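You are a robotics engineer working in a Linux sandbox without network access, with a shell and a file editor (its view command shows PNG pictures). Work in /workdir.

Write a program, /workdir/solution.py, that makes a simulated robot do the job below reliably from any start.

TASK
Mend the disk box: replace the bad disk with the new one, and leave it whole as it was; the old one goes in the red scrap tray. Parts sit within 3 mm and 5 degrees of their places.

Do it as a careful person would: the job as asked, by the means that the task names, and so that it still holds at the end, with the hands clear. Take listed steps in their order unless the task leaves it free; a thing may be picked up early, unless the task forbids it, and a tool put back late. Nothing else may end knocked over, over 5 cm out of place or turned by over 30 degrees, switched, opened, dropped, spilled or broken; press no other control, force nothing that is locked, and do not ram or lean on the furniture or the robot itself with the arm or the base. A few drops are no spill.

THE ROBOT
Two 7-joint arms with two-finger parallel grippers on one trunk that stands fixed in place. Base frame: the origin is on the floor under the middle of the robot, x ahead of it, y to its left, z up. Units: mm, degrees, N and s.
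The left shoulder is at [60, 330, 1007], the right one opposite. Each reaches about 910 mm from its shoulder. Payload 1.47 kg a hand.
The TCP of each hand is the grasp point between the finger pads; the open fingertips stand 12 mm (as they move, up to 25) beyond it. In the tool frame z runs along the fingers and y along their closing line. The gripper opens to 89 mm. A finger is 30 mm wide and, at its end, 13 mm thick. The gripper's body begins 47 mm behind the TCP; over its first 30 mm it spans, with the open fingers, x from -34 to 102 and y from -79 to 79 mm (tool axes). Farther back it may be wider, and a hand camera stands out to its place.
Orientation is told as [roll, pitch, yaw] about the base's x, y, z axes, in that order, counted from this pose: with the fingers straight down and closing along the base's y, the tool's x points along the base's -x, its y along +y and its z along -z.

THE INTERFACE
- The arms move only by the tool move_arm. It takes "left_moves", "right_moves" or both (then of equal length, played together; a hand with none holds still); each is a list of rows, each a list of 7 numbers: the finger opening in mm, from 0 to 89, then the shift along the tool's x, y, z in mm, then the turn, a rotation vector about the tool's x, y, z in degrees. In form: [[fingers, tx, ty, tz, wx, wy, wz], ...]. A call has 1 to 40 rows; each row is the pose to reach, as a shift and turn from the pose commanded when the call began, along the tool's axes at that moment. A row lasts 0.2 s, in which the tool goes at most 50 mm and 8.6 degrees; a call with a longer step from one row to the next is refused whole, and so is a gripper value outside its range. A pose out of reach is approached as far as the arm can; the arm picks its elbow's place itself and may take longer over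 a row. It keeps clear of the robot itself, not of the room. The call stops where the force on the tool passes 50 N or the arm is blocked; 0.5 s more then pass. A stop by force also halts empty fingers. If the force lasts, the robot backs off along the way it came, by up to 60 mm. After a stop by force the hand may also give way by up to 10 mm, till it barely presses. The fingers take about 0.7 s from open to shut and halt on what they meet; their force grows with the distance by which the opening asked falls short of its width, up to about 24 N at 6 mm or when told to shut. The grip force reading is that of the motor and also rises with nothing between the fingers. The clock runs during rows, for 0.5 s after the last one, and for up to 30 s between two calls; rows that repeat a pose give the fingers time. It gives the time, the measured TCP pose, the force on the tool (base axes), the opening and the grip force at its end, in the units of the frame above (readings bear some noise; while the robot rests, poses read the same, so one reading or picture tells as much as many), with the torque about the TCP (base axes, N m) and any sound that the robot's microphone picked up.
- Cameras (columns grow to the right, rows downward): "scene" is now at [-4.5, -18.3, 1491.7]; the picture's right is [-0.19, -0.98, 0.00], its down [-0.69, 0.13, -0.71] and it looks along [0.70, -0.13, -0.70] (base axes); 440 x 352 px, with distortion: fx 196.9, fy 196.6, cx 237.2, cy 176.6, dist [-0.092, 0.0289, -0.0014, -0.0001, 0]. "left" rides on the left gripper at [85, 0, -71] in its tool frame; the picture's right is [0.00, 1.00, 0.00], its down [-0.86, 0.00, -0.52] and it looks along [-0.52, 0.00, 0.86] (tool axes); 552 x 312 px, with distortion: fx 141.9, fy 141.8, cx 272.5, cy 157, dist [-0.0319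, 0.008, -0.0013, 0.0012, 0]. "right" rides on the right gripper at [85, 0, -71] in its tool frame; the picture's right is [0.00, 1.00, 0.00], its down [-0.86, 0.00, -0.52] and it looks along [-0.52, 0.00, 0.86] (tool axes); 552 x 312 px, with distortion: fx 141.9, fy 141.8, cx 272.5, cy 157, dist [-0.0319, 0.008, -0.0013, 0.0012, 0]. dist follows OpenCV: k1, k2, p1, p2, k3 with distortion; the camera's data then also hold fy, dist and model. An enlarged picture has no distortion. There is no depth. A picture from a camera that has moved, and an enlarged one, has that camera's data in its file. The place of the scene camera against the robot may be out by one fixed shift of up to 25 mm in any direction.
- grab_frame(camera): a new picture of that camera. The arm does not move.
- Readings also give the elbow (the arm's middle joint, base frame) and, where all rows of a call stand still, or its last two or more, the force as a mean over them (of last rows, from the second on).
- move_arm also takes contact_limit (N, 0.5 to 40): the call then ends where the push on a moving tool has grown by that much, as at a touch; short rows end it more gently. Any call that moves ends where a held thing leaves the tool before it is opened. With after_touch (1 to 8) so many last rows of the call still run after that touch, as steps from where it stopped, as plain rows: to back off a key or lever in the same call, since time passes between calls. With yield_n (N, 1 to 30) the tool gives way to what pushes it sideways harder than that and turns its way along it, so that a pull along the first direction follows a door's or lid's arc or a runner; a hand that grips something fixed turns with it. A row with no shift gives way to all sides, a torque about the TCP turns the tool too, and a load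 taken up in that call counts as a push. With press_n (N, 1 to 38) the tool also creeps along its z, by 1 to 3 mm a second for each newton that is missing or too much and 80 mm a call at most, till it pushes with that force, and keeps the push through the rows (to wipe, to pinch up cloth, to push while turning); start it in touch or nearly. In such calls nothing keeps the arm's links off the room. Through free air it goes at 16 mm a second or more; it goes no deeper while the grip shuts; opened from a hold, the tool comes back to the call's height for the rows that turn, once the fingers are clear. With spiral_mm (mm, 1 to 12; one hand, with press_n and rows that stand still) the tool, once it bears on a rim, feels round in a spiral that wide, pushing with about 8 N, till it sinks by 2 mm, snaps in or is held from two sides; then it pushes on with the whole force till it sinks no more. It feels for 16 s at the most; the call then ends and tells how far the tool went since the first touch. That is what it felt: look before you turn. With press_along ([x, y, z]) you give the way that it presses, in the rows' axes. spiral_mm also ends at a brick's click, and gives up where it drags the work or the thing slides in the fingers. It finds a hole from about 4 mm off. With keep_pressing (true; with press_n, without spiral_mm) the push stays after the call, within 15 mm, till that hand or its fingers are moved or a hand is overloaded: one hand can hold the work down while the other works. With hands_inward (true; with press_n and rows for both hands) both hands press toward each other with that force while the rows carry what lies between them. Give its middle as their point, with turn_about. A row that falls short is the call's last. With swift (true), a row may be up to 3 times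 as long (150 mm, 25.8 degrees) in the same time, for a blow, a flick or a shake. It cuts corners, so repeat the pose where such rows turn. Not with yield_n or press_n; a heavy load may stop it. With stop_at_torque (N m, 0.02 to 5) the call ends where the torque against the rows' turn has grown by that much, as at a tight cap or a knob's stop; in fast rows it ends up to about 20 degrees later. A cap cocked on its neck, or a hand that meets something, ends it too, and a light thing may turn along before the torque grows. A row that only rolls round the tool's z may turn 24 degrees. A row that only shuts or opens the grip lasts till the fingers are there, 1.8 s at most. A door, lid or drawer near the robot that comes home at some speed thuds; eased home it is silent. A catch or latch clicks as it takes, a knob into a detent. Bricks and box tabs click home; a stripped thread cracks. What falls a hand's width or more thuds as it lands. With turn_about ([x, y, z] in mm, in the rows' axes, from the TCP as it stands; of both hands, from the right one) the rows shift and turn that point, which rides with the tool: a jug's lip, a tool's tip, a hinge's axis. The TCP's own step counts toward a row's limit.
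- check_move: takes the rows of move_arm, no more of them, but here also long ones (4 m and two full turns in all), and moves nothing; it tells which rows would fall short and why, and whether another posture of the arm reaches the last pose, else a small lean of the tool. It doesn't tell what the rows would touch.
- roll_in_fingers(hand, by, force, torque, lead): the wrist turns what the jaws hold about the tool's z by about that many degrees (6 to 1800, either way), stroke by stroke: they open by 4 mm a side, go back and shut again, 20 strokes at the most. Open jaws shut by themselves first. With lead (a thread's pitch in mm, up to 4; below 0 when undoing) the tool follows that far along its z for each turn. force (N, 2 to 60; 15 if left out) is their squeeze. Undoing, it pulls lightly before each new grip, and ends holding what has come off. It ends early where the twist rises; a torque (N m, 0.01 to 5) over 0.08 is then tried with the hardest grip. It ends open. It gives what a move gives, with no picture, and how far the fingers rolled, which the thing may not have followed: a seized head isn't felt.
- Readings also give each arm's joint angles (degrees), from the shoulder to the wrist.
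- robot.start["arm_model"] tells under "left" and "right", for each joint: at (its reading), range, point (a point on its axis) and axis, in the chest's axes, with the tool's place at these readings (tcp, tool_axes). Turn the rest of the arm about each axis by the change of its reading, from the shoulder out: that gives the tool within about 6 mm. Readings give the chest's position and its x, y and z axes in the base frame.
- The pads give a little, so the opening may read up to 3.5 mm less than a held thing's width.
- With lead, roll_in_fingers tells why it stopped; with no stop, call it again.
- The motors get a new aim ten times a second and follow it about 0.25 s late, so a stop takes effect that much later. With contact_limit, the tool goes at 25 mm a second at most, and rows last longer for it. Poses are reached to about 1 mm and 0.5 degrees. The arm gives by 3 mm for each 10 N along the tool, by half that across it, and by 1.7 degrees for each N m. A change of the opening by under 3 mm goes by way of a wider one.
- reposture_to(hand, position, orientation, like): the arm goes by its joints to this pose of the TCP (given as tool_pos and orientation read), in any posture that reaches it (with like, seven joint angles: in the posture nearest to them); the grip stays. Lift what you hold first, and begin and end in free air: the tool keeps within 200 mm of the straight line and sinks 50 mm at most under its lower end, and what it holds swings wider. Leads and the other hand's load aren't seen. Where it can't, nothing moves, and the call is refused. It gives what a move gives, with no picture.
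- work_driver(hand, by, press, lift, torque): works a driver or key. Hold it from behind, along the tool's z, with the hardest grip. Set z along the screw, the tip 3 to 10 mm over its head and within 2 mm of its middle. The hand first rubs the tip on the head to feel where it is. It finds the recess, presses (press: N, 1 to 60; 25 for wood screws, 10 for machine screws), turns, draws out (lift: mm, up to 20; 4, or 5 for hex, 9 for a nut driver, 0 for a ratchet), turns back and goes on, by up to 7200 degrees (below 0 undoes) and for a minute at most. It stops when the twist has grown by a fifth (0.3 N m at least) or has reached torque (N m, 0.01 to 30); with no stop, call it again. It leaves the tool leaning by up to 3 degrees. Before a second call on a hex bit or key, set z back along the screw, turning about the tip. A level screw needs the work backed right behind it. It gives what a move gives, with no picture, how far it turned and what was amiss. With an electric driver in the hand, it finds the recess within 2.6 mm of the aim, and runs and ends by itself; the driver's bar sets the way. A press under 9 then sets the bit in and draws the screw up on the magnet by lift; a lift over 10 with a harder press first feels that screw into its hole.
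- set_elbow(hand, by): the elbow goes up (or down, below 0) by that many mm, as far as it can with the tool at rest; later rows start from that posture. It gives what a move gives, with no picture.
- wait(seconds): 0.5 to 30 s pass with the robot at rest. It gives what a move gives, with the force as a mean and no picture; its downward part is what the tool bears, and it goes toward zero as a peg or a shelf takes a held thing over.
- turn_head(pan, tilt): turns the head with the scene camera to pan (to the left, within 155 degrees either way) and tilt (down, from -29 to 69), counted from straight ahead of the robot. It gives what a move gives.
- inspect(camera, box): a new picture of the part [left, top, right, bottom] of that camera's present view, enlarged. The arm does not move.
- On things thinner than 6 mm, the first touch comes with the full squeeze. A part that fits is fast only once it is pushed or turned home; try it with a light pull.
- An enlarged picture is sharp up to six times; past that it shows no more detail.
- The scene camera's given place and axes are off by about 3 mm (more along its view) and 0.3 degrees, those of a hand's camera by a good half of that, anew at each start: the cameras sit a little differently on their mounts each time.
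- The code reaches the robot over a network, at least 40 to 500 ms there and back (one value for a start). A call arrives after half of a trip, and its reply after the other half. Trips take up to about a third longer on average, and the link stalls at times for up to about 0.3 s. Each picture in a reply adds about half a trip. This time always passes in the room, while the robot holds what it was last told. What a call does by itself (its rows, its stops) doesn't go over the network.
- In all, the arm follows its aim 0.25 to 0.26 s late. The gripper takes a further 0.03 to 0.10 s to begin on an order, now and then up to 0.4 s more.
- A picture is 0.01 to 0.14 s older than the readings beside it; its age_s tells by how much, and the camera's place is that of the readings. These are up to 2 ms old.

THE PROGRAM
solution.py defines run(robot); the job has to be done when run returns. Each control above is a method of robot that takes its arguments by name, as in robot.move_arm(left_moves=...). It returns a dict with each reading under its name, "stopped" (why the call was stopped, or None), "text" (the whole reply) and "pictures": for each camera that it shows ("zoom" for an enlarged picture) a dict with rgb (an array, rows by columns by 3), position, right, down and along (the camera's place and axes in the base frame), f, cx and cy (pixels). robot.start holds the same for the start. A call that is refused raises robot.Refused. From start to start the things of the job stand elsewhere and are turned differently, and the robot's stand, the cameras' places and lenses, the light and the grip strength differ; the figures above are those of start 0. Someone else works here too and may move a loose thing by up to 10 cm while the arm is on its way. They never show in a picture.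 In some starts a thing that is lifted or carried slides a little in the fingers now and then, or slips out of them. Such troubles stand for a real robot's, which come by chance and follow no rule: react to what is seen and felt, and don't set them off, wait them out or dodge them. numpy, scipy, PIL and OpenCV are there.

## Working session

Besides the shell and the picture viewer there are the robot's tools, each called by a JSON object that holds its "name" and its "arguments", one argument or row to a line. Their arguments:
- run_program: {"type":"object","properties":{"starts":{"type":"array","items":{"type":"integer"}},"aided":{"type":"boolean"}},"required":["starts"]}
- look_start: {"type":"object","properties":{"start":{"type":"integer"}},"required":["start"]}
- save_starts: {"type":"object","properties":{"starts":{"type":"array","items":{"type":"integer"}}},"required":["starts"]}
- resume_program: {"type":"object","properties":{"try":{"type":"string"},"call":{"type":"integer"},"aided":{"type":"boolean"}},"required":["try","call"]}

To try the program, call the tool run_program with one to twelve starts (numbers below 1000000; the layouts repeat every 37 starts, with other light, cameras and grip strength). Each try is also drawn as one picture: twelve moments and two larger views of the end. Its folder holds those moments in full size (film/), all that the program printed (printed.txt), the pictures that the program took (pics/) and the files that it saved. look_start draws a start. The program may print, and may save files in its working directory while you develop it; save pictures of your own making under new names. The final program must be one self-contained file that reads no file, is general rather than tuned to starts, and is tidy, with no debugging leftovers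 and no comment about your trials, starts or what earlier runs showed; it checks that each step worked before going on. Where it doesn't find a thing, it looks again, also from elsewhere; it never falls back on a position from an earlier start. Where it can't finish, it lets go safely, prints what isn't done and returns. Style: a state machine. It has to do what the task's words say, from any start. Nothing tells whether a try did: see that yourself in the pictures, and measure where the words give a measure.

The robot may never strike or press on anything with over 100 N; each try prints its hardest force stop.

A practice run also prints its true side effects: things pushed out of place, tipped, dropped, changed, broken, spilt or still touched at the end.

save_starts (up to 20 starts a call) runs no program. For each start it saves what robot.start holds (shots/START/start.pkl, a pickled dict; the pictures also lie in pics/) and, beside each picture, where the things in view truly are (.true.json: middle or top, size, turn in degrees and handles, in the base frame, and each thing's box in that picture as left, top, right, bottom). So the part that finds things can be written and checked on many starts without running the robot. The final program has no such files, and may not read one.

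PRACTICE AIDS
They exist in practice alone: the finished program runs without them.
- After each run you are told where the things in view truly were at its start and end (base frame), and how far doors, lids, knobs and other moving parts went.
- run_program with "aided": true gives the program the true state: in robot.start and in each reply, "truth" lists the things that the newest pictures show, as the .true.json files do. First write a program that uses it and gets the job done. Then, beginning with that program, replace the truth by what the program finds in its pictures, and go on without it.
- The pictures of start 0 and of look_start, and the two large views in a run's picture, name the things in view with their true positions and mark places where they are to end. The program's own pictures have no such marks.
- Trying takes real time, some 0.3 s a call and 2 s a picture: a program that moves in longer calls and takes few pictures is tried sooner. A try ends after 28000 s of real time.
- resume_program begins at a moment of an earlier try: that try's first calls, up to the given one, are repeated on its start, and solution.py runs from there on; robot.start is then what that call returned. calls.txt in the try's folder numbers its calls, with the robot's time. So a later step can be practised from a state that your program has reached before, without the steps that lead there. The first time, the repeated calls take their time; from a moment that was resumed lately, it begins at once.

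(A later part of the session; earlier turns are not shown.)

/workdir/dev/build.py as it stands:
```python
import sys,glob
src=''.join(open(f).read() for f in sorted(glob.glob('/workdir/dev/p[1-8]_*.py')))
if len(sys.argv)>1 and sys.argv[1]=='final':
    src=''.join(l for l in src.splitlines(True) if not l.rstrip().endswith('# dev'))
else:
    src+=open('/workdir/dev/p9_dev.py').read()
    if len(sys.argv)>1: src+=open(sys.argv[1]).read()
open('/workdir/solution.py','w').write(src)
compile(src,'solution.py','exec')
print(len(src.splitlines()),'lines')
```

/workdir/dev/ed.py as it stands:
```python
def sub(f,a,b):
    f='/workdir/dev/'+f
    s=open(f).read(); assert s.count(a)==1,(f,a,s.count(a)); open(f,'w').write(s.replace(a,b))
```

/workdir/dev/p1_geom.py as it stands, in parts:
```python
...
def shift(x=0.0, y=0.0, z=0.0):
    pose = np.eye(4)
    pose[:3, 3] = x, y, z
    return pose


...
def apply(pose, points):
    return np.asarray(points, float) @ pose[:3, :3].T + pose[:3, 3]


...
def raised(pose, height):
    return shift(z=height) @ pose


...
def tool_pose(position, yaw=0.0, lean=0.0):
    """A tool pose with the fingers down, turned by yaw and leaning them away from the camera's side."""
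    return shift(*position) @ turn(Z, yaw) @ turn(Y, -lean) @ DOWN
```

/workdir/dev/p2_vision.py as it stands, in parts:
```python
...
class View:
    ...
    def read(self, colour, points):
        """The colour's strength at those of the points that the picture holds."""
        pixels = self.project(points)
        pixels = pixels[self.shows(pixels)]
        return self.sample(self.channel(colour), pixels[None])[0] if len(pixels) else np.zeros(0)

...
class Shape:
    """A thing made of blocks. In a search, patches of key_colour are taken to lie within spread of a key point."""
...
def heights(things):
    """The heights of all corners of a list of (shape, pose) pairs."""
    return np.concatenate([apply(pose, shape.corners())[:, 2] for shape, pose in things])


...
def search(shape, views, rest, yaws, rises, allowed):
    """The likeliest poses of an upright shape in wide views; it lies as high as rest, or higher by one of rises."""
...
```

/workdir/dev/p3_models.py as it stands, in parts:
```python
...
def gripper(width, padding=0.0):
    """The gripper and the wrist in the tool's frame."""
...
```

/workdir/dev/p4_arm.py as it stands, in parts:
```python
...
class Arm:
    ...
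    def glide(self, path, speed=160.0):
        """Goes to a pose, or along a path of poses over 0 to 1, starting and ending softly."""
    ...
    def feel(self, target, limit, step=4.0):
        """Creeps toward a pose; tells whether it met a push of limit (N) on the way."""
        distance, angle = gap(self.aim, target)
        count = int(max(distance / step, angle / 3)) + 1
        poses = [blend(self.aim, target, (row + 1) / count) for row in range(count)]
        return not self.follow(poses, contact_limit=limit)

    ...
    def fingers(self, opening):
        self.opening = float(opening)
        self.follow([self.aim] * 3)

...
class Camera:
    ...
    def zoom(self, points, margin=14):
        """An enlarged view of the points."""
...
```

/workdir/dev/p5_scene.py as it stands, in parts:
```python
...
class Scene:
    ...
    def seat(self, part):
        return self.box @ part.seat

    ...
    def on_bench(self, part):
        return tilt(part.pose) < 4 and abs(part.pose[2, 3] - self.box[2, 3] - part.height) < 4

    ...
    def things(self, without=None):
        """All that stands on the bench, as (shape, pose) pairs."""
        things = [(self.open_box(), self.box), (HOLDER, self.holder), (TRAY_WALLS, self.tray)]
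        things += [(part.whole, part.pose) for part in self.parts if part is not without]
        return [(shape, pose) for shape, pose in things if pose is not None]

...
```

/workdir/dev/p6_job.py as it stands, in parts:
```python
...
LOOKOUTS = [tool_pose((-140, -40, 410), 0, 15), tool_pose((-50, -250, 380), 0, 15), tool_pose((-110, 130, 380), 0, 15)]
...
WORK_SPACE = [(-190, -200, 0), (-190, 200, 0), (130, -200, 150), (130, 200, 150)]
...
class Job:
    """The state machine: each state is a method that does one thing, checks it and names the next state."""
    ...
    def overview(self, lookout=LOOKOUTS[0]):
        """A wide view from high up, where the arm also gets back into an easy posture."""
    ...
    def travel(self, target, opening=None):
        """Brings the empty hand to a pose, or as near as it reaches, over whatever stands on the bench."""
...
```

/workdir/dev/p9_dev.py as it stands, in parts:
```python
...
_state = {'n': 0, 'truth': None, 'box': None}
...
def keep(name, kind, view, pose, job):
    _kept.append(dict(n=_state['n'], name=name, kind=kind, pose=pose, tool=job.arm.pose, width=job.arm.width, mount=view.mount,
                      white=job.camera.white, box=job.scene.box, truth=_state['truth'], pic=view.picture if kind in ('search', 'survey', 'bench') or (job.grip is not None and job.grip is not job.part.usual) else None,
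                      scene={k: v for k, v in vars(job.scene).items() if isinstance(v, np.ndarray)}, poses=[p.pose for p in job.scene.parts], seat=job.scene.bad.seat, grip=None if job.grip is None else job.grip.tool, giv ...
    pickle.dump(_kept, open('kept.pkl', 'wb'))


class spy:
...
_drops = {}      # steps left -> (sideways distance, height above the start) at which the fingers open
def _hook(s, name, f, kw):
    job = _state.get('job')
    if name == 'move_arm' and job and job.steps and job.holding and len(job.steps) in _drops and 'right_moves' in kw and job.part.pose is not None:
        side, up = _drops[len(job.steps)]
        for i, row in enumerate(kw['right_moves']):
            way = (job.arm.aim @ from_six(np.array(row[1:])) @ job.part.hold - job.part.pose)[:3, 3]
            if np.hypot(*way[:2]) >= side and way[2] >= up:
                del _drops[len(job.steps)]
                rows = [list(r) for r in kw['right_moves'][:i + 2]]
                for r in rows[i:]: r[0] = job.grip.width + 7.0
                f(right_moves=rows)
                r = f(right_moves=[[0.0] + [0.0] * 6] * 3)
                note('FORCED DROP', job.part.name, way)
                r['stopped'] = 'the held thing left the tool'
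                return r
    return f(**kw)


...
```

View /tmp/m.png

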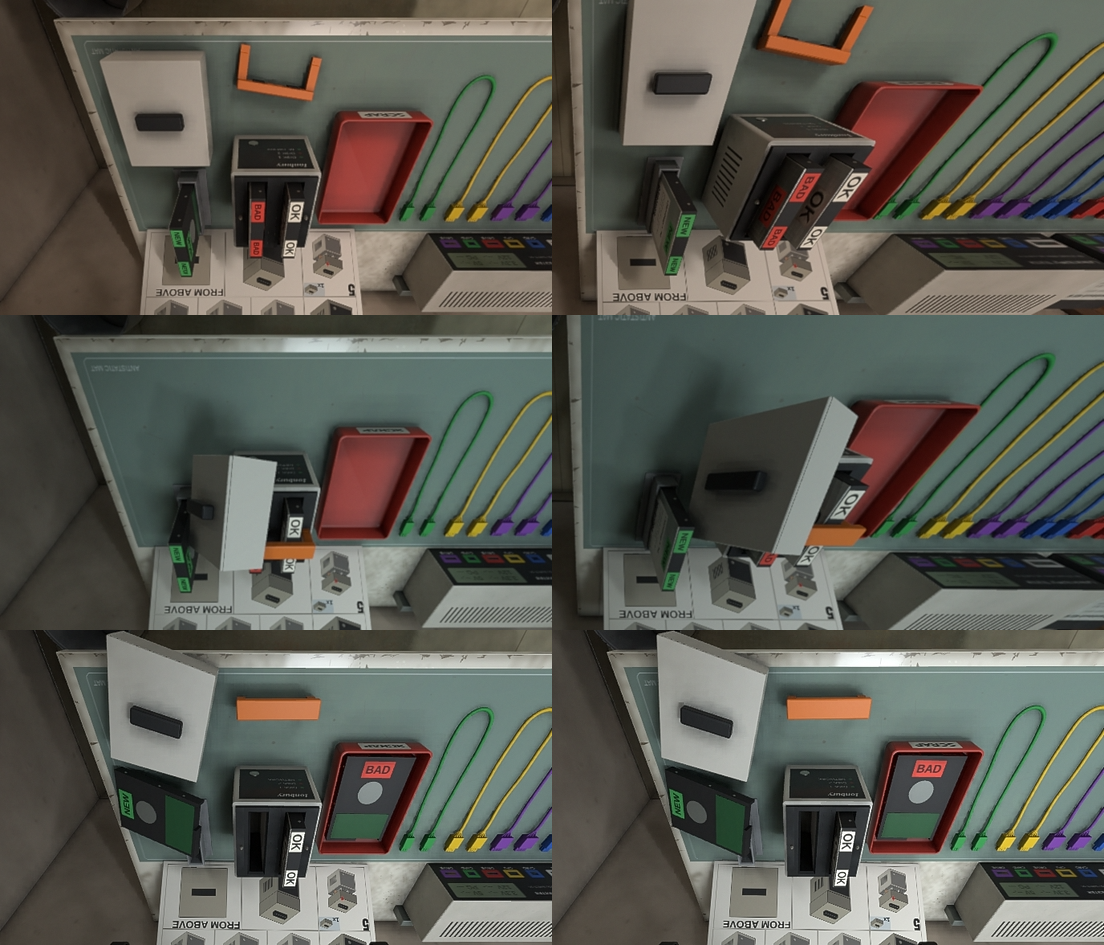

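```bash
cd /workdir; python3 - <<'E'
import glob,re
import numpy as np
n=0
for d in sorted(glob.glob('runs/0*_start*')):
    try: L=open(d+'/log.txt').read().splitlines()
    except: continue
    if int(d[5:8])<12: continue
    n+=1
    state='';ev=[];last={}
    for i,l in enumerate(L):
        if '== state' in l: state=l.split('state ')[1]
        m=re.match(r'\s+hold (.*?) \[(.*?)\] (\S+)',l)
        if m:
            v=np.array([float(x) for x in m[2].split()])
            if np.linalg.norm(v[:3]-last.get(m[1],np.zeros(3)))>2.8: ev.append('slide %s %s'%(state,v[[0,2,4]]))
            last[m[1]]=v[:3]
        if '== state grasp' in l: last={}
        if 'left the tool' in l and 'FORCED' not in ''.join(L[i-2:i+1]):
            ev.append('SLIP %s z%s %s'%(state,re.search(r'\[.*?\]',l)[0].split(',')[2],';'.join(re.sub(r'.*\] ','',x) for x in L[i+1:i+3] if 'TRUE' in x and state.split()[-1] in x)))
    if ev: print(d[5:],' | '.join(ev)[:330])
print(n)
E
```

```text
012_start0 SLIP fit_new_disk z 1032.0] 
012_start4 SLIP take_off_lid z 996.5]  | SLIP fit_new_disk z 993.6]  | slide fit_bar [ 0.1  3.5 -0.3] | SLIP fit_lid z 968.8] 
012_start5 slide fit_lid [ 0.9 -2.1  0.4]
012_start6 slide fit_bar [-1.   4.8 -0. ] | slide fit_lid [-0.3  7.5  0.5]
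012_start7 slide fit_lid [ 0.3 -2.   1.4] | slide fit_lid [-0.2  1.1 -0.5]
012_start9 slide take_off_bar [ 0.5  7.  -0.1] | slide fit_bar [-0.9  0.3  0.1]
014_start38 slide fit_bar [-1.3  4.8  1.2]
014_start39 slide take_off_lid [ 1.2  9.  -0. ] | SLIP scrap_bad_disk z 975.7]  | SLIP scrap_bad_disk z 1041.2]  | slide fit_lid [-0.1  0.3  0. ]
014_start40 slide take_off_lid [0.  5.8 0.1] | slide fit_lid [0.1 0.4 0.4]
014_start42 slide take_off_lid [1.3 6.1 0.2] | slide fit_lid [0.  0.8 0.4]
014_start48 SLIP take_off_lid z 960.4]  | slide fit_bar [ 0.7 -0.1  0.3]
015_start74 slide fit_new_disk [-3.  11.8 -2.6] | SLIP fit_new_disk z 996.8]  | slide fit_new_disk [-0.5  0.  -0. ] | slide fit_new_disk [-1.2  3.1  3.9]
015_start75 slide fit_bar [-0.2  7.4  0.1] | slide fit_lid [-0.7  7.9  0.4]
015_start76 slide fit_bar [-0.5  4.3  0.3]
015_start77 slide take_off_bar [-0.4  8.9 -0.2]
015_start82 SLIP fit_new_disk z 946.0]  | SLIP fit_lid z 983.4] 
015_start83 SLIP scrap_bad_disk z 1007.5]  | SLIP fit_new_disk z 930.0]  | slide fit_new_disk [0.1 4.3 5. ]
015_start84 slide fit_new_disk [4.  7.8 0.3] | slide fit_bar [-0.8  6.9  0.3]
017_start111 SLIP lift new disk z 1040.5] yaw -90.0 tilt 0
018_start159 slide lift lid [ 0.2  4.  -0.2]
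019_start191 slide set_aside lid [-0.6  3.9 -0.1]
019_start196 slide lift lid [ 0.6 12.7 -0.2]
021_start222 slide lift new disk [ 1.5  5.6 -3.3]
021_start224 slide set_aside lid [0.3 7.8 0.3] | slide set_aside clamp bar [-0.2  6.2  0.5] | slide lift new disk [ 1.   5.9 -0.4] | slide lift new disk [2.1 7.5 0. ] | slide lift new disk [ 2.   9.3 -0.6] | slide lift new disk [ 4.4 10.6  0.2]
022_start119 SLIP set_aside lid z 848.7] yaw -92.0 tilt 0 | slide fit new disk [2.6 5.9 0.3]
022_start228 slide fit lid [-0.9  7.  -0.2]
022_start229 SLIP lift bad disk z 1019.2] yaw -90.0 tilt 0 | SLIP lift bad disk z 965.7] yaw -90.0 tilt 0
022_start230 slide lift lid [ 0.7  6.6 -0.4]
022_start231 slide set_aside clamp bar [-0.6  6.2  0.3]
023_start259 SLIP set_aside lid z 843.7] yaw -97.0 tilt 0 | slide scrap bad disk [1.8 7.3 0.4]
023_start260 slide scrap bad disk [-0.4  4.5 -0.2]
023_start262 SLIP lift lid z 1009.2] yaw -90.0 tilt 0 | slide set_aside clamp bar [0.2 5.1 0.1]
023_start265 slide fit clamp bar [-1.4  7.4  0.9]
024_start297 SLIP lift bad disk z 1042.6] yaw -90.0 tilt 0
024_start300 slide lift bad disk [0.9 4.5 0.1] | slide lift new disk [0.1 6.7 0.4] | slide fit new disk [ 1.8 10.9  0.9]
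024_start303 slide lift lid [-0.7 11.8  0.1] | SLIP set_aside lid z 1009.9] 
025_start303 slide lift bad disk [ 2.1  5.7 -0.1] | slide lift new disk [0.6 9.2 0.2] | slide lift new disk [ 1.5  8.4 -1. ] | SLIP lift new disk z 1004.1] yaw -89.0 tilt 23
025_start304 slide scrap bad disk [0.1 6.4 0.2] | slide lift new disk [ 2.9 13.1 -1.1]
025_start307 slide scrap bad disk [-4.3  9.6 -3.1]
025_start337 slide lift new disk [ 1.4 11.7 -0.1]
025_start338 SLIP lift clamp bar z 888.6] yaw -90.0 tilt 180
026_start340 slide set_aside lid [0.1 4.8 0.2] | slide fit clamp bar [-1.1  3.8  0.6]
026_start342 slide fit clamp bar [-0.   6.8  0.1]
026_start370 slide lift new disk [ 5.6  9.1 -0.2] | SLIP fit new disk z 1003.8] yaw -90.0 tilt 0
026_start373 SLIP set_aside clamp bar z 824.6] yaw -98.0 tilt 82
026_start375 SLIP set_aside lid z 1009.8] yaw -56.0 tilt 67
026_start376 slide fit new disk [ 1.  21.2 -4.2] | SLIP fit new disk z 1043.5] yaw 85.0 tilt 111;yaw -107.0 tilt 0
132
```

```bash
cd /workdir/dev; python3 - <<'E'
from ed import sub
sub('p9_dev.py',"""        side, up = _drops[len(job.steps)]
""","""        side, up = _drops[len(job.steps)][:2]
""")
sub('p9_dev.py',"""            if np.hypot(*way[:2]) >= side and way[2] >= up:
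""","""            hit = np.hypot(*way[:2]) >= side and way[2] >= up
            if len(_drops[len(job.steps)]) > 2:      # by the length of the way gone
                _state['gone'] = _state.get('gone', 0) + np.linalg.norm(way - _state.get('way', 0))
                _state['way'] = way
                hit = _state['gone'] >= _drops[len(job.steps)][2]
            if hit:
                _state['gone'] = _state['way'] = 0
""")
E
cat > x_tumble.py <<'E'


def _rng(robot):
    return np.random.default_rng(int(np.asarray(robot.start['pictures']['scene']['rgb']).astype(np.int64).sum()))


class Tumble(Job):
    """Drops the bar, then the lid, and takes pictures of them."""

    def true(self, name):
        return [t for t in _state['truth'] if t['name'] == name]

    def collect(self, name):
        part, scene = self.part, self.scene
        centre = None
        for lookout in LOOKOUTS:
            keep(part.name, 'search', self.overview(lookout), None, self)
            keep(part.name, 'bench', self.camera.zoom(apply(scene.box, WORK_SPACE)), None, self)
            if self.true(name): t = self.true(name)[0]; centre = np.array(t['centre'])
        if centre is None: print(part.name, 'gone'); return
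        print(part.name, (centre - scene.box[:3, 3]).round(), t['yaw'], t['tilt'])
        corners = centre + np.array(list(product((-60, 60), repeat=3)))
        height = max(centre[2] + 150, heights(scene.things(part)).max() + 70)
        for side in (-70, 70):
            with suppress(Short):
                self.travel(tool_pose((*centre[:2] + (35, side), height), -8, 15), 89)
            keep(part.name, 'survey', self.camera.zoom(corners, 22), shift(*centre), self)

    def plan(self):
        scene = self.scene
        if len(self.steps) == 6 and self.part.pose is not None and scene.on_bench(scene.lid) and self.touch:
            self.touch = False
            for lean, opening in ((0, 22), (20, 22), (45, 22), (60, 22), (45, 11), (45, 45)):
                tool = scene.box @ tool_pose((-130, 20, 0), 0, lean)
                low = heights([(Shape(gripper(opening).blocks[3:]), tool)]).min() - scene.box[2, 3]
                self.travel(raised(tool, 25 - low), opening)
                self.arm.fingers(opening)
                self.arm.glide(raised(tool, 6 - low))
                self.arm.feel(raised(tool, -low - 12), 2.5, 0.7)
                print('touch', lean, opening, 'model lowest', (heights([(Shape(gripper(opening).blocks[3:]), self.arm.pose)]).min() - scene.box[2, 3]).round(1), self.arm.force)
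                self.arm.glide(raised(tool, 25 - low))
        if len(self.steps) == 5:
            if self.part.pose is None:
                self.collect('orange clamp bar')
                self.steps = self.steps[-1:]
                self.tries = 0
                _drops[1] = (0, 0, self.rng.uniform(190, 330))
            else:
                _drops[5] = (0, 0, self.rng.uniform(60, 330))
        elif len(self.steps) == 1 and self.part.pose is None:
            self.collect('disk box lid')
            raise SystemExit
        return Job.plan(self)

    def grasp(self):
        state = Job.grasp(self)
        _state['gone'] = _state['way'] = 0
        if len(self.steps) == 1: self.scene.bar.pose = self.scene.seat(self.scene.bar)
        return state


def run(robot):
    robot = spy(robot)
    job = _state['job'] = Tumble(robot)
    job.rng = _rng(robot)
    job.touch = job.rng.random() < 0.2
    try:
        job.run()
    except SystemExit:
        pass
E
python3 build.py x_tumble.py
```

```text
1599 lines
```

{"name": "run_program", "arguments": {
  "starts": [377,378,379,380,381,407,408,409,410,411,412,413],
  "aided": true
}}

```text
start 377: the program ran to its end; ended at 214 s after 107 calls; force stops 0; side effects: none; picture: runs/027_start377/film.png
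truly, at the start (base frame, mm): new disk middle [725.0, -315.0, 818.0], turned -90.0 degrees; disk box lid middle [675.0, -180.0, 897.0], turned -90.0 degrees; scrap tray top [665.0, -22.0, 744.0], turned -90.0 degrees; green lead middle [625.0, 108.0, 743.0]; disk box middle [675.0, -180.0, 806.0], turned -90.0 degrees; yellow lead middle [625.0, 200.0, 743.0]
truly, at the end (base frame, mm): good disk middle [675.0, -156.0, 826.0], turned -90.0 degrees; new disk middle [725.0, -315.0, 818.0], turned -90.0 degrees; orange clamp bar middle [531.0, -170.0, 749.0], turned -102.0 degrees; disk box lid middle [571.0, -324.0, 778.0], turned -92.0 degrees; bad disk middle [675.0, -204.0, 826.0], turned -90.0 degrees; scrap tray top [665.0, -22.0, 744.0], turned -90.0 degrees; disk box middle [675.0, -180.0, 806.0], turned -90.0 degrees; leaflet middle [891.0, -211.0, 873.0], turned -89.0 degrees; red scrap tray middle [665.0, -22.0, 760.0], turned -90.0 degrees; green lead middle [625.0, 108.0, 743.0]; green plug middle [747.0, 88.0, 747.0], turned -90.0 degrees
Trouble in trying to take off the clamp bar: the part slipped out of the fingers.
clamp bar [-144.   10.    9.] -102.0 82
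Trouble in trying to put the lid back: the part slipped out of the fingers.
lid [-104. -144.   38.] -92.0 0

start 378: the program ran to its end; ended at 190 s after 109 calls; force stops 0; side effects: none; picture: runs/027_start378/film.png
truly, at the start (base frame, mm): new disk middle [725.0, -315.0, 818.0], turned -90.0 degrees; disk box lid middle [675.0, -180.0, 897.0], turned -90.0 degrees; scrap tray top [665.0, -22.0, 744.0], turned -90.0 degrees
truly, at the end (base frame, mm): good disk middle [675.0, -156.0, 826.0], turned -90.0 degrees; new disk middle [725.0, -315.0, 818.0], turned -90.0 degrees; orange clamp bar middle [659.0, -180.0, 889.0], turned -92.0 degrees; disk box lid middle [578.0, -375.0, 778.0], turned -46.0 degrees; bad disk middle [675.0, -204.0, 826.0], turned -90.0 degrees; scrap tray top [665.0, -22.0, 744.0], turned -90.0 degrees; disk box middle [675.0, -180.0, 806.0], turned -90.0 degrees; leaflet middle [891.0, -209.0, 873.0], turned -90.0 degrees; red scrap tray middle [665.0, -22.0, 760.0], turned -90.0 degrees
Trouble in trying to take off the clamp bar: the part slipped out of the fingers.
clamp bar [-16.   0. 147.] -92.0 0
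Trouble in trying to put the lid back: the part slipped out of the fingers.
lid [ -98. -193.   36.] -46.0 0

start 379: the program ran to its end; ended at 221 s after 111 calls; force stops 0; side effects: none; picture: runs/027_start379/film.png
truly, at the start (base frame, mm): new disk middle [725.0, -365.0, 818.0], turned -90.0 degrees; disk box lid middle [675.0, -230.0, 897.0], turned -90.0 degrees; scrap tray top [665.0, -72.0, 744.0], turned -90.0 degrees
truly, at the end (base frame, mm): good disk middle [675.0, -206.0, 826.0], turned -90.0 degrees; new disk middle [725.0, -365.0, 818.0], turned -90.0 degrees; orange clamp bar middle [526.0, -228.0, 764.0], turned -90.0 degrees; disk box lid middle [591.0, -365.0, 778.0], turned -98.0 degrees; bad disk middle [675.0, -254.0, 826.0], turned -90.0 degrees; scrap tray top [665.0, -72.0, 744.0], turned -90.0 degrees; disk box middle [675.0, -230.0, 806.0], turned -90.0 degrees; leaflet middle [900.0, -266.0, 873.0], turned -90.0 degrees; red scrap tray middle [665.0, -72.0, 760.0], turned -90.0 degrees; green lead middle [625.0, 58.0, 743.0]; green plug middle [747.0, 38.0, 747.0], turned -90.0 degrees
Trouble in trying to take off the clamp bar: the part slipped out of the fingers.
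clamp bar [-149.    2.   24.] -90.0 0
Trouble in trying to put the lid back: the part slipped out of the fingers.
lid [ -84. -132.   38.] -98.0 0

start 380: the program ran to its end; ended at 289 s after 147 calls; force stops 0; side effects: nas lid on the floor; picture: runs/027_start380/film.png
truly, at the start (base frame, mm): new disk middle [725.0, -415.0, 818.0], turned -90.0 degrees; disk box lid middle [675.0, -280.0, 897.0], turned -90.0 degrees; scrap tray top [665.0, -122.0, 744.0], turned -90.0 degrees; disk box middle [675.0, -280.0, 806.0], turned -90.0 degrees; green lead middle [625.0, 8.0, 743.0]; yellow lead middle [625.0, 100.0, 743.0]
truly, at the end (base frame, mm): good disk middle [675.0, -256.0, 826.0], turned -90.0 degrees; new disk middle [725.0, -415.0, 818.0], turned -90.0 degrees; orange clamp bar middle [512.0, -255.0, 764.0], turned -176.0 degrees; disk box lid middle [222.0, -591.0, 38.0], turned 79.0 degrees; bad disk middle [675.0, -304.0, 826.0], turned -90.0 degrees; scrap tray top [665.0, -122.0, 744.0], turned -90.0 degrees
touch 0 22 model lowest 0.3 [-0.1 -1.2 -0.2]
touch 20 22 model lowest 0.2 [ 0.1 -0.4  0.6]
touch 45 22 model lowest -0.1 [ 0.9 -0.4  0.1]
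touch 60 22 model lowest -0.3 [ 0.5 -0.5  0.8]
touch 45 11 model lowest -0.5 [ 0.7  0.7 -0.6]
touch 45 45 model lowest 0.8 [ 0.4 -0.4  1.5]
Trouble in trying to take off the clamp bar: the part slipped out of the fingers.
clamp bar [-81. -19.  23.] -92.0 180
Trouble in trying to put the lid back: the part slipped out of the fingers.
lid [-453. -311. -703.] 79.0 0

start 381: the program ran to its end; ended at 216 s after 107 calls; force stops 0; side effects: nas lid on the floor; picture: runs/027_start381/film.png
truly, at the start (base frame, mm): new disk middle [725.0, -365.0, 818.0], turned -90.0 degrees; disk box lid middle [675.0, -230.0, 897.0], turned -90.0 degrees; scrap tray top [665.0, -72.0, 744.0], turned -90.0 degrees; green lead middle [625.0, 58.0, 743.0]; red scrap tray middle [665.0, -72.0, 760.0], turned -90.0 degrees; yellow lead middle [625.0, 150.0, 743.0]; disk box middle [675.0, -230.0, 806.0], turned -90.0 degrees
truly, at the end (base frame, mm): good disk middle [675.0, -206.0, 826.0], turned -90.0 degrees; new disk middle [725.0, -365.0, 818.0], turned -90.0 degrees; orange clamp bar middle [555.0, -212.0, 764.0], turned -91.0 degrees; disk box lid middle [146.0, -489.0, 38.0], turned -21.0 degrees; bad disk middle [675.0, -254.0, 826.0], turned -90.0 degrees; scrap tray top [665.0, -72.0, 744.0], turned -90.0 degrees
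Trouble in trying to take off the clamp bar: the part slipped out of the fingers.
clamp bar [-115.    3.   23.] -89.0 0
Trouble in trying to put the lid back: the part slipped out of the fingers.
lid [-529. -258. -703.] -21.0 0

start 407: the program ran to its end; ended at 211 s after 117 calls; force stops 0; side effects: nas bar on the floor; nas lid on the floor; picture: runs/027_start407/film.png
truly, at the start (base frame, mm): new disk middle [725.0, -315.0, 818.0], turned -90.0 degrees; disk box lid middle [675.0, -180.0, 897.0], turned -90.0 degrees; scrap tray top [665.0, -22.0, 744.0], turned -90.0 degrees
truly, at the end (base frame, mm): good disk middle [675.0, -156.0, 826.0], turned -90.0 degrees; new disk middle [725.0, -315.0, 818.0], turned -90.0 degrees; disk box lid middle [161.0, -274.0, 38.0], turned 120.0 degrees; bad disk middle [675.0, -204.0, 826.0], turned -90.0 degrees; scrap tray top [665.0, -22.0, 744.0], turned -90.0 degrees
Trouble in trying to take off the lid: the part slipped out of the fingers.
Trouble in trying to take off the clamp bar: the part slipped out of the fingers.
clamp bar gone
Trouble in trying to put the lid back: the part slipped out of the fingers.
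lid [-514.  -93. -701.] 120.0 0

start 408: the program ran to its end; ended at 190 s after 108 calls; force stops 0; side effects: nas lid on the floor; picture: runs/027_start408/film.png
truly, at the start (base frame, mm): new disk middle [775.0, -365.0, 818.0], turned -90.0 degrees; disk box lid middle [725.0, -230.0, 897.0], turned -90.0 degrees; scrap tray top [715.0, -72.0, 744.0], turned -90.0 degrees; green lead middle [675.0, 58.0, 743.0]; yellow lead middle [675.0, 150.0, 743.0]; purple lead middle [675.0, 244.0, 743.0]; red scrap tray middle [715.0, -72.0, 760.0], turned -90.0 degrees
truly, at the end (base frame, mm): good disk middle [725.0, -206.0, 826.0], turned -90.0 degrees; new disk middle [775.0, -365.0, 818.0], turned -90.0 degrees; orange clamp bar middle [563.0, -228.0, 749.0], turned -93.0 degrees; disk box lid middle [411.0, 36.0, 38.0], turned -150.0 degrees; bad disk middle [725.0, -254.0, 826.0], turned -90.0 degrees; scrap tray top [715.0, -72.0, 744.0], turned -90.0 degrees; yellow lead middle [675.0, 150.0, 743.0]; green lead middle [675.0, 58.0, 743.0]; purple lead middle [675.0, 244.0, 743.0]; red scrap tray middle [715.0, -72.0, 760.0], turned -90.0 degrees; yellow plug middle [798.0, 128.0, 747.0], turned -90.0 degrees; green plug middle [798.0, 77.0, 747.0], turned -90.0 degrees; yellow plug middle [798.0, 172.0, 747.0], turned -90.0 degrees; green plug middle [797.0, 38.0, 747.0], turned -90.0 degrees; purple plug middle [798.0, 220.0, 747.0], turned -90.0 degrees
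Trouble in trying to take off the clamp bar: the part slipped out of the fingers.
clamp bar [-162.    3.    9.] -93.0 82
Trouble in trying to put the lid back: the part slipped out of the fingers.
lid [-314.  267. -702.] -150.0 0

start 409: the program ran to its end; ended at 296 s after 151 calls; force stops 0; side effects: nas bar on the floor; nas lid on the floor; picture: runs/027_start409/film.png
truly, at the start (base frame, mm): new disk middle [725.0, -365.0, 818.0], turned -90.0 degrees; disk box lid middle [675.0, -230.0, 897.0], turned -90.0 degrees; scrap tray top [665.0, -72.0, 744.0], turned -90.0 degrees
truly, at the end (base frame, mm): good disk middle [675.0, -206.0, 826.0], turned -90.0 degrees; new disk middle [725.0, -365.0, 818.0], turned -90.0 degrees; orange clamp bar middle [436.0, -469.0, 24.0], turned 106.0 degrees; disk box lid middle [207.0, -560.0, 58.0], turned 98.0 degrees; bad disk middle [675.0, -254.0, 826.0], turned -90.0 degrees; scrap tray top [665.0, -72.0, 744.0], turned -90.0 degrees
touch 0 22 model lowest 1.2 [0.4 1.  0.3]
touch 20 22 model lowest 1.2 [-0.6 -0.3  1.4]
touch 45 22 model lowest 0.8 [0.7 0.1 1.2]
touch 60 22 model lowest 0.7 [-0.8 -0.2  1. ]
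touch 45 11 model lowest 0.3 [0.3 0.2 1.1]
touch 45 45 model lowest 1.5 [ 0.9 -0.2  0.4]
Trouble in trying to take off the clamp bar: the part slipped out of the fingers.
clamp bar [-157.  -11.   24.] -94.0 0
Trouble in trying to put the lid back: the part slipped out of the fingers.
lid [-468. -330. -682.] 98.0 90

start 410: the program ran to its end; ended at 191 s after 106 calls; force stops 0; side effects: nas lid on the floor; picture: runs/027_start410/film.png
truly, at the start (base frame, mm): new disk middle [725.0, -315.0, 818.0], turned -90.0 degrees; disk box lid middle [675.0, -180.0, 897.0], turned -90.0 degrees; scrap tray top [665.0, -22.0, 744.0], turned -90.0 degrees; disk box middle [675.0, -180.0, 806.0], turned -90.0 degrees; green lead middle [625.0, 108.0, 743.0]; red scrap tray middle [665.0, -22.0, 760.0], turned -90.0 degrees; yellow lead middle [625.0, 200.0, 743.0]
truly, at the end (base frame, mm): good disk middle [675.0, -156.0, 826.0], turned -90.0 degrees; new disk middle [725.0, -315.0, 818.0], turned -90.0 degrees; orange clamp bar middle [522.0, -172.0, 764.0], turned -90.0 degrees; disk box lid middle [156.0, -307.0, 38.0], turned -154.0 degrees; bad disk middle [675.0, -204.0, 826.0], turned -90.0 degrees; scrap tray top [665.0, -22.0, 744.0], turned -90.0 degrees
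Trouble in trying to take off the clamp bar: the part slipped out of the fingers.
clamp bar [-149.    5.   25.] -87.0 180
Trouble in trying to put the lid back: the part slipped out of the fingers.
lid [-520. -127. -701.] -154.0 180

start 411: the program ran to its end; ended at 200 s after 100 calls; force stops 0; side effects: nas bar on the floor; picture: runs/027_start411/film.png
truly, at the start (base frame, mm): new disk middle [725.0, -315.0, 818.0], turned -90.0 degrees; disk box lid middle [675.0, -180.0, 897.0], turned -90.0 degrees; scrap tray top [665.0, -22.0, 744.0], turned -90.0 degrees; green lead middle [625.0, 108.0, 743.0]; red scrap tray middle [665.0, -22.0, 760.0], turned -90.0 degrees; disk box middle [675.0, -180.0, 806.0], turned -90.0 degrees; yellow lead middle [625.0, 200.0, 743.0]; green plug middle [748.0, 88.0, 747.0], turned -90.0 degrees; green plug middle [748.0, 128.0, 747.0], turned -90.0 degrees; purple lead middle [625.0, 294.0, 743.0]
truly, at the end (base frame, mm): good disk middle [675.0, -156.0, 826.0], turned -90.0 degrees; new disk middle [725.0, -315.0, 818.0], turned -90.0 degrees; disk box lid middle [572.0, -331.0, 778.0], turned -90.0 degrees; bad disk middle [675.0, -204.0, 826.0], turned -90.0 degrees; scrap tray top [665.0, -22.0, 744.0], turned -90.0 degrees; disk box middle [675.0, -180.0, 806.0], turned -90.0 degrees; leaflet middle [891.0, -218.0, 873.0], turned -90.0 degrees; red scrap tray middle [665.0, -22.0, 760.0], turned -90.0 degrees; green lead middle [625.0, 108.0, 743.0]; green plug middle [748.0, 88.0, 747.0], turned -90.0 degrees
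Trouble in trying to take off the clamp bar: the part slipped out of the fingers.
clamp bar gone
Trouble in trying to put the lid back: the part slipped out of the fingers.
lid [-103. -151.   38.] -90.0 0

start 412: the program ran to its end; ended at 325 s after 142 calls; force stops 0; side effects: nas bar on the floor; picture: runs/027_start412/film.png
truly, at the start (base frame, mm): new disk middle [725.0, -365.0, 818.0], turned -90.0 degrees; disk box lid middle [675.0, -230.0, 897.0], turned -90.0 degrees; scrap tray top [665.0, -72.0, 744.0], turned -90.0 degrees; disk box middle [675.0, -230.0, 806.0], turned -90.0 degrees
truly, at the end (base frame, mm): good disk middle [675.0, -206.0, 826.0], turned -90.0 degrees; new disk middle [725.0, -365.0, 818.0], turned -90.0 degrees; disk box lid middle [589.0, -353.0, 778.0], turned -89.0 degrees; bad disk middle [675.0, -254.0, 826.0], turned -90.0 degrees; scrap tray top [665.0, -72.0, 744.0], turned -90.0 degrees; disk box middle [675.0, -230.0, 806.0], turned -90.0 degrees; leaflet middle [893.0, -242.0, 873.0], turned -90.0 degrees; red scrap tray middle [665.0, -72.0, 760.0], turned -90.0 degrees; green lead middle [625.0, 58.0, 743.0]; green plug middle [747.0, 38.0, 747.0], turned -90.0 degrees; green plug middle [748.0, 78.0, 747.0], turned -90.0 degrees
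touch 0 22 model lowest 1.4 [-0.8  0.1  0.6]
touch 20 22 model lowest 1.5 [-0.9 -0.5  0.9]
touch 45 22 model lowest 1.2 [-0.3  0.   0.4]
touch 60 22 model lowest 0.9 [0.3 0.1 1.7]
touch 45 11 model lowest 0.6 [0.4 0.  0.3]
touch 45 45 model lowest 1.9 [-0.2  0.5  0.5]
Trouble in trying to take off the clamp bar: the part slipped out of the fingers.
clamp bar gone
Trouble in trying to put the lid back: the part slipped out of the fingers.
lid [ -86. -122.   38.] -89.0 0

start 413: the program ran to its end; ended at 234 s after 110 calls; force stops 0; side effects: nas lid on the floor; picture: runs/027_start413/film.png
truly, at the start (base frame, mm): new disk middle [725.0, -315.0, 818.0], turned -90.0 degrees; disk box lid middle [675.0, -180.0, 897.0], turned -90.0 degrees; scrap tray top [665.0, -22.0, 744.0], turned -90.0 degrees; disk box middle [675.0, -180.0, 806.0], turned -90.0 degrees
truly, at the end (base frame, mm): good disk middle [675.0, -156.0, 826.0], turned -90.0 degrees; new disk middle [725.0, -315.0, 818.0], turned -90.0 degrees; orange clamp bar middle [526.0, -210.0, 764.0], turned -100.0 degrees; disk box lid middle [419.0, -112.0, 38.0], turned 100.0 degrees; bad disk middle [675.0, -204.0, 826.0], turned -90.0 degrees; scrap tray top [665.0, -22.0, 744.0], turned -90.0 degrees; red scrap tray middle [665.0, -22.0, 760.0], turned -90.0 degrees; disk box middle [675.0, -180.0, 806.0], turned -90.0 degrees; green lead middle [625.0, 108.0, 743.0]; yellow lead middle [625.0, 200.0, 743.0]; green plug middle [748.0, 88.0, 747.0], turned -90.0 degrees; green plug middle [748.0, 128.0, 747.0], turned -90.0 degrees; yellow plug middle [748.0, 178.0, 747.0], turned -90.0 degrees; purple lead middle [625.0, 294.0, 743.0]
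Trouble in trying to take off the clamp bar: the part slipped out of the fingers.
clamp bar [-148.  -30.   25.] -100.0 0
Trouble in trying to put the lid back: the part slipped out of the fingers.
lid [-255.   68. -701.] 100.0 0
```

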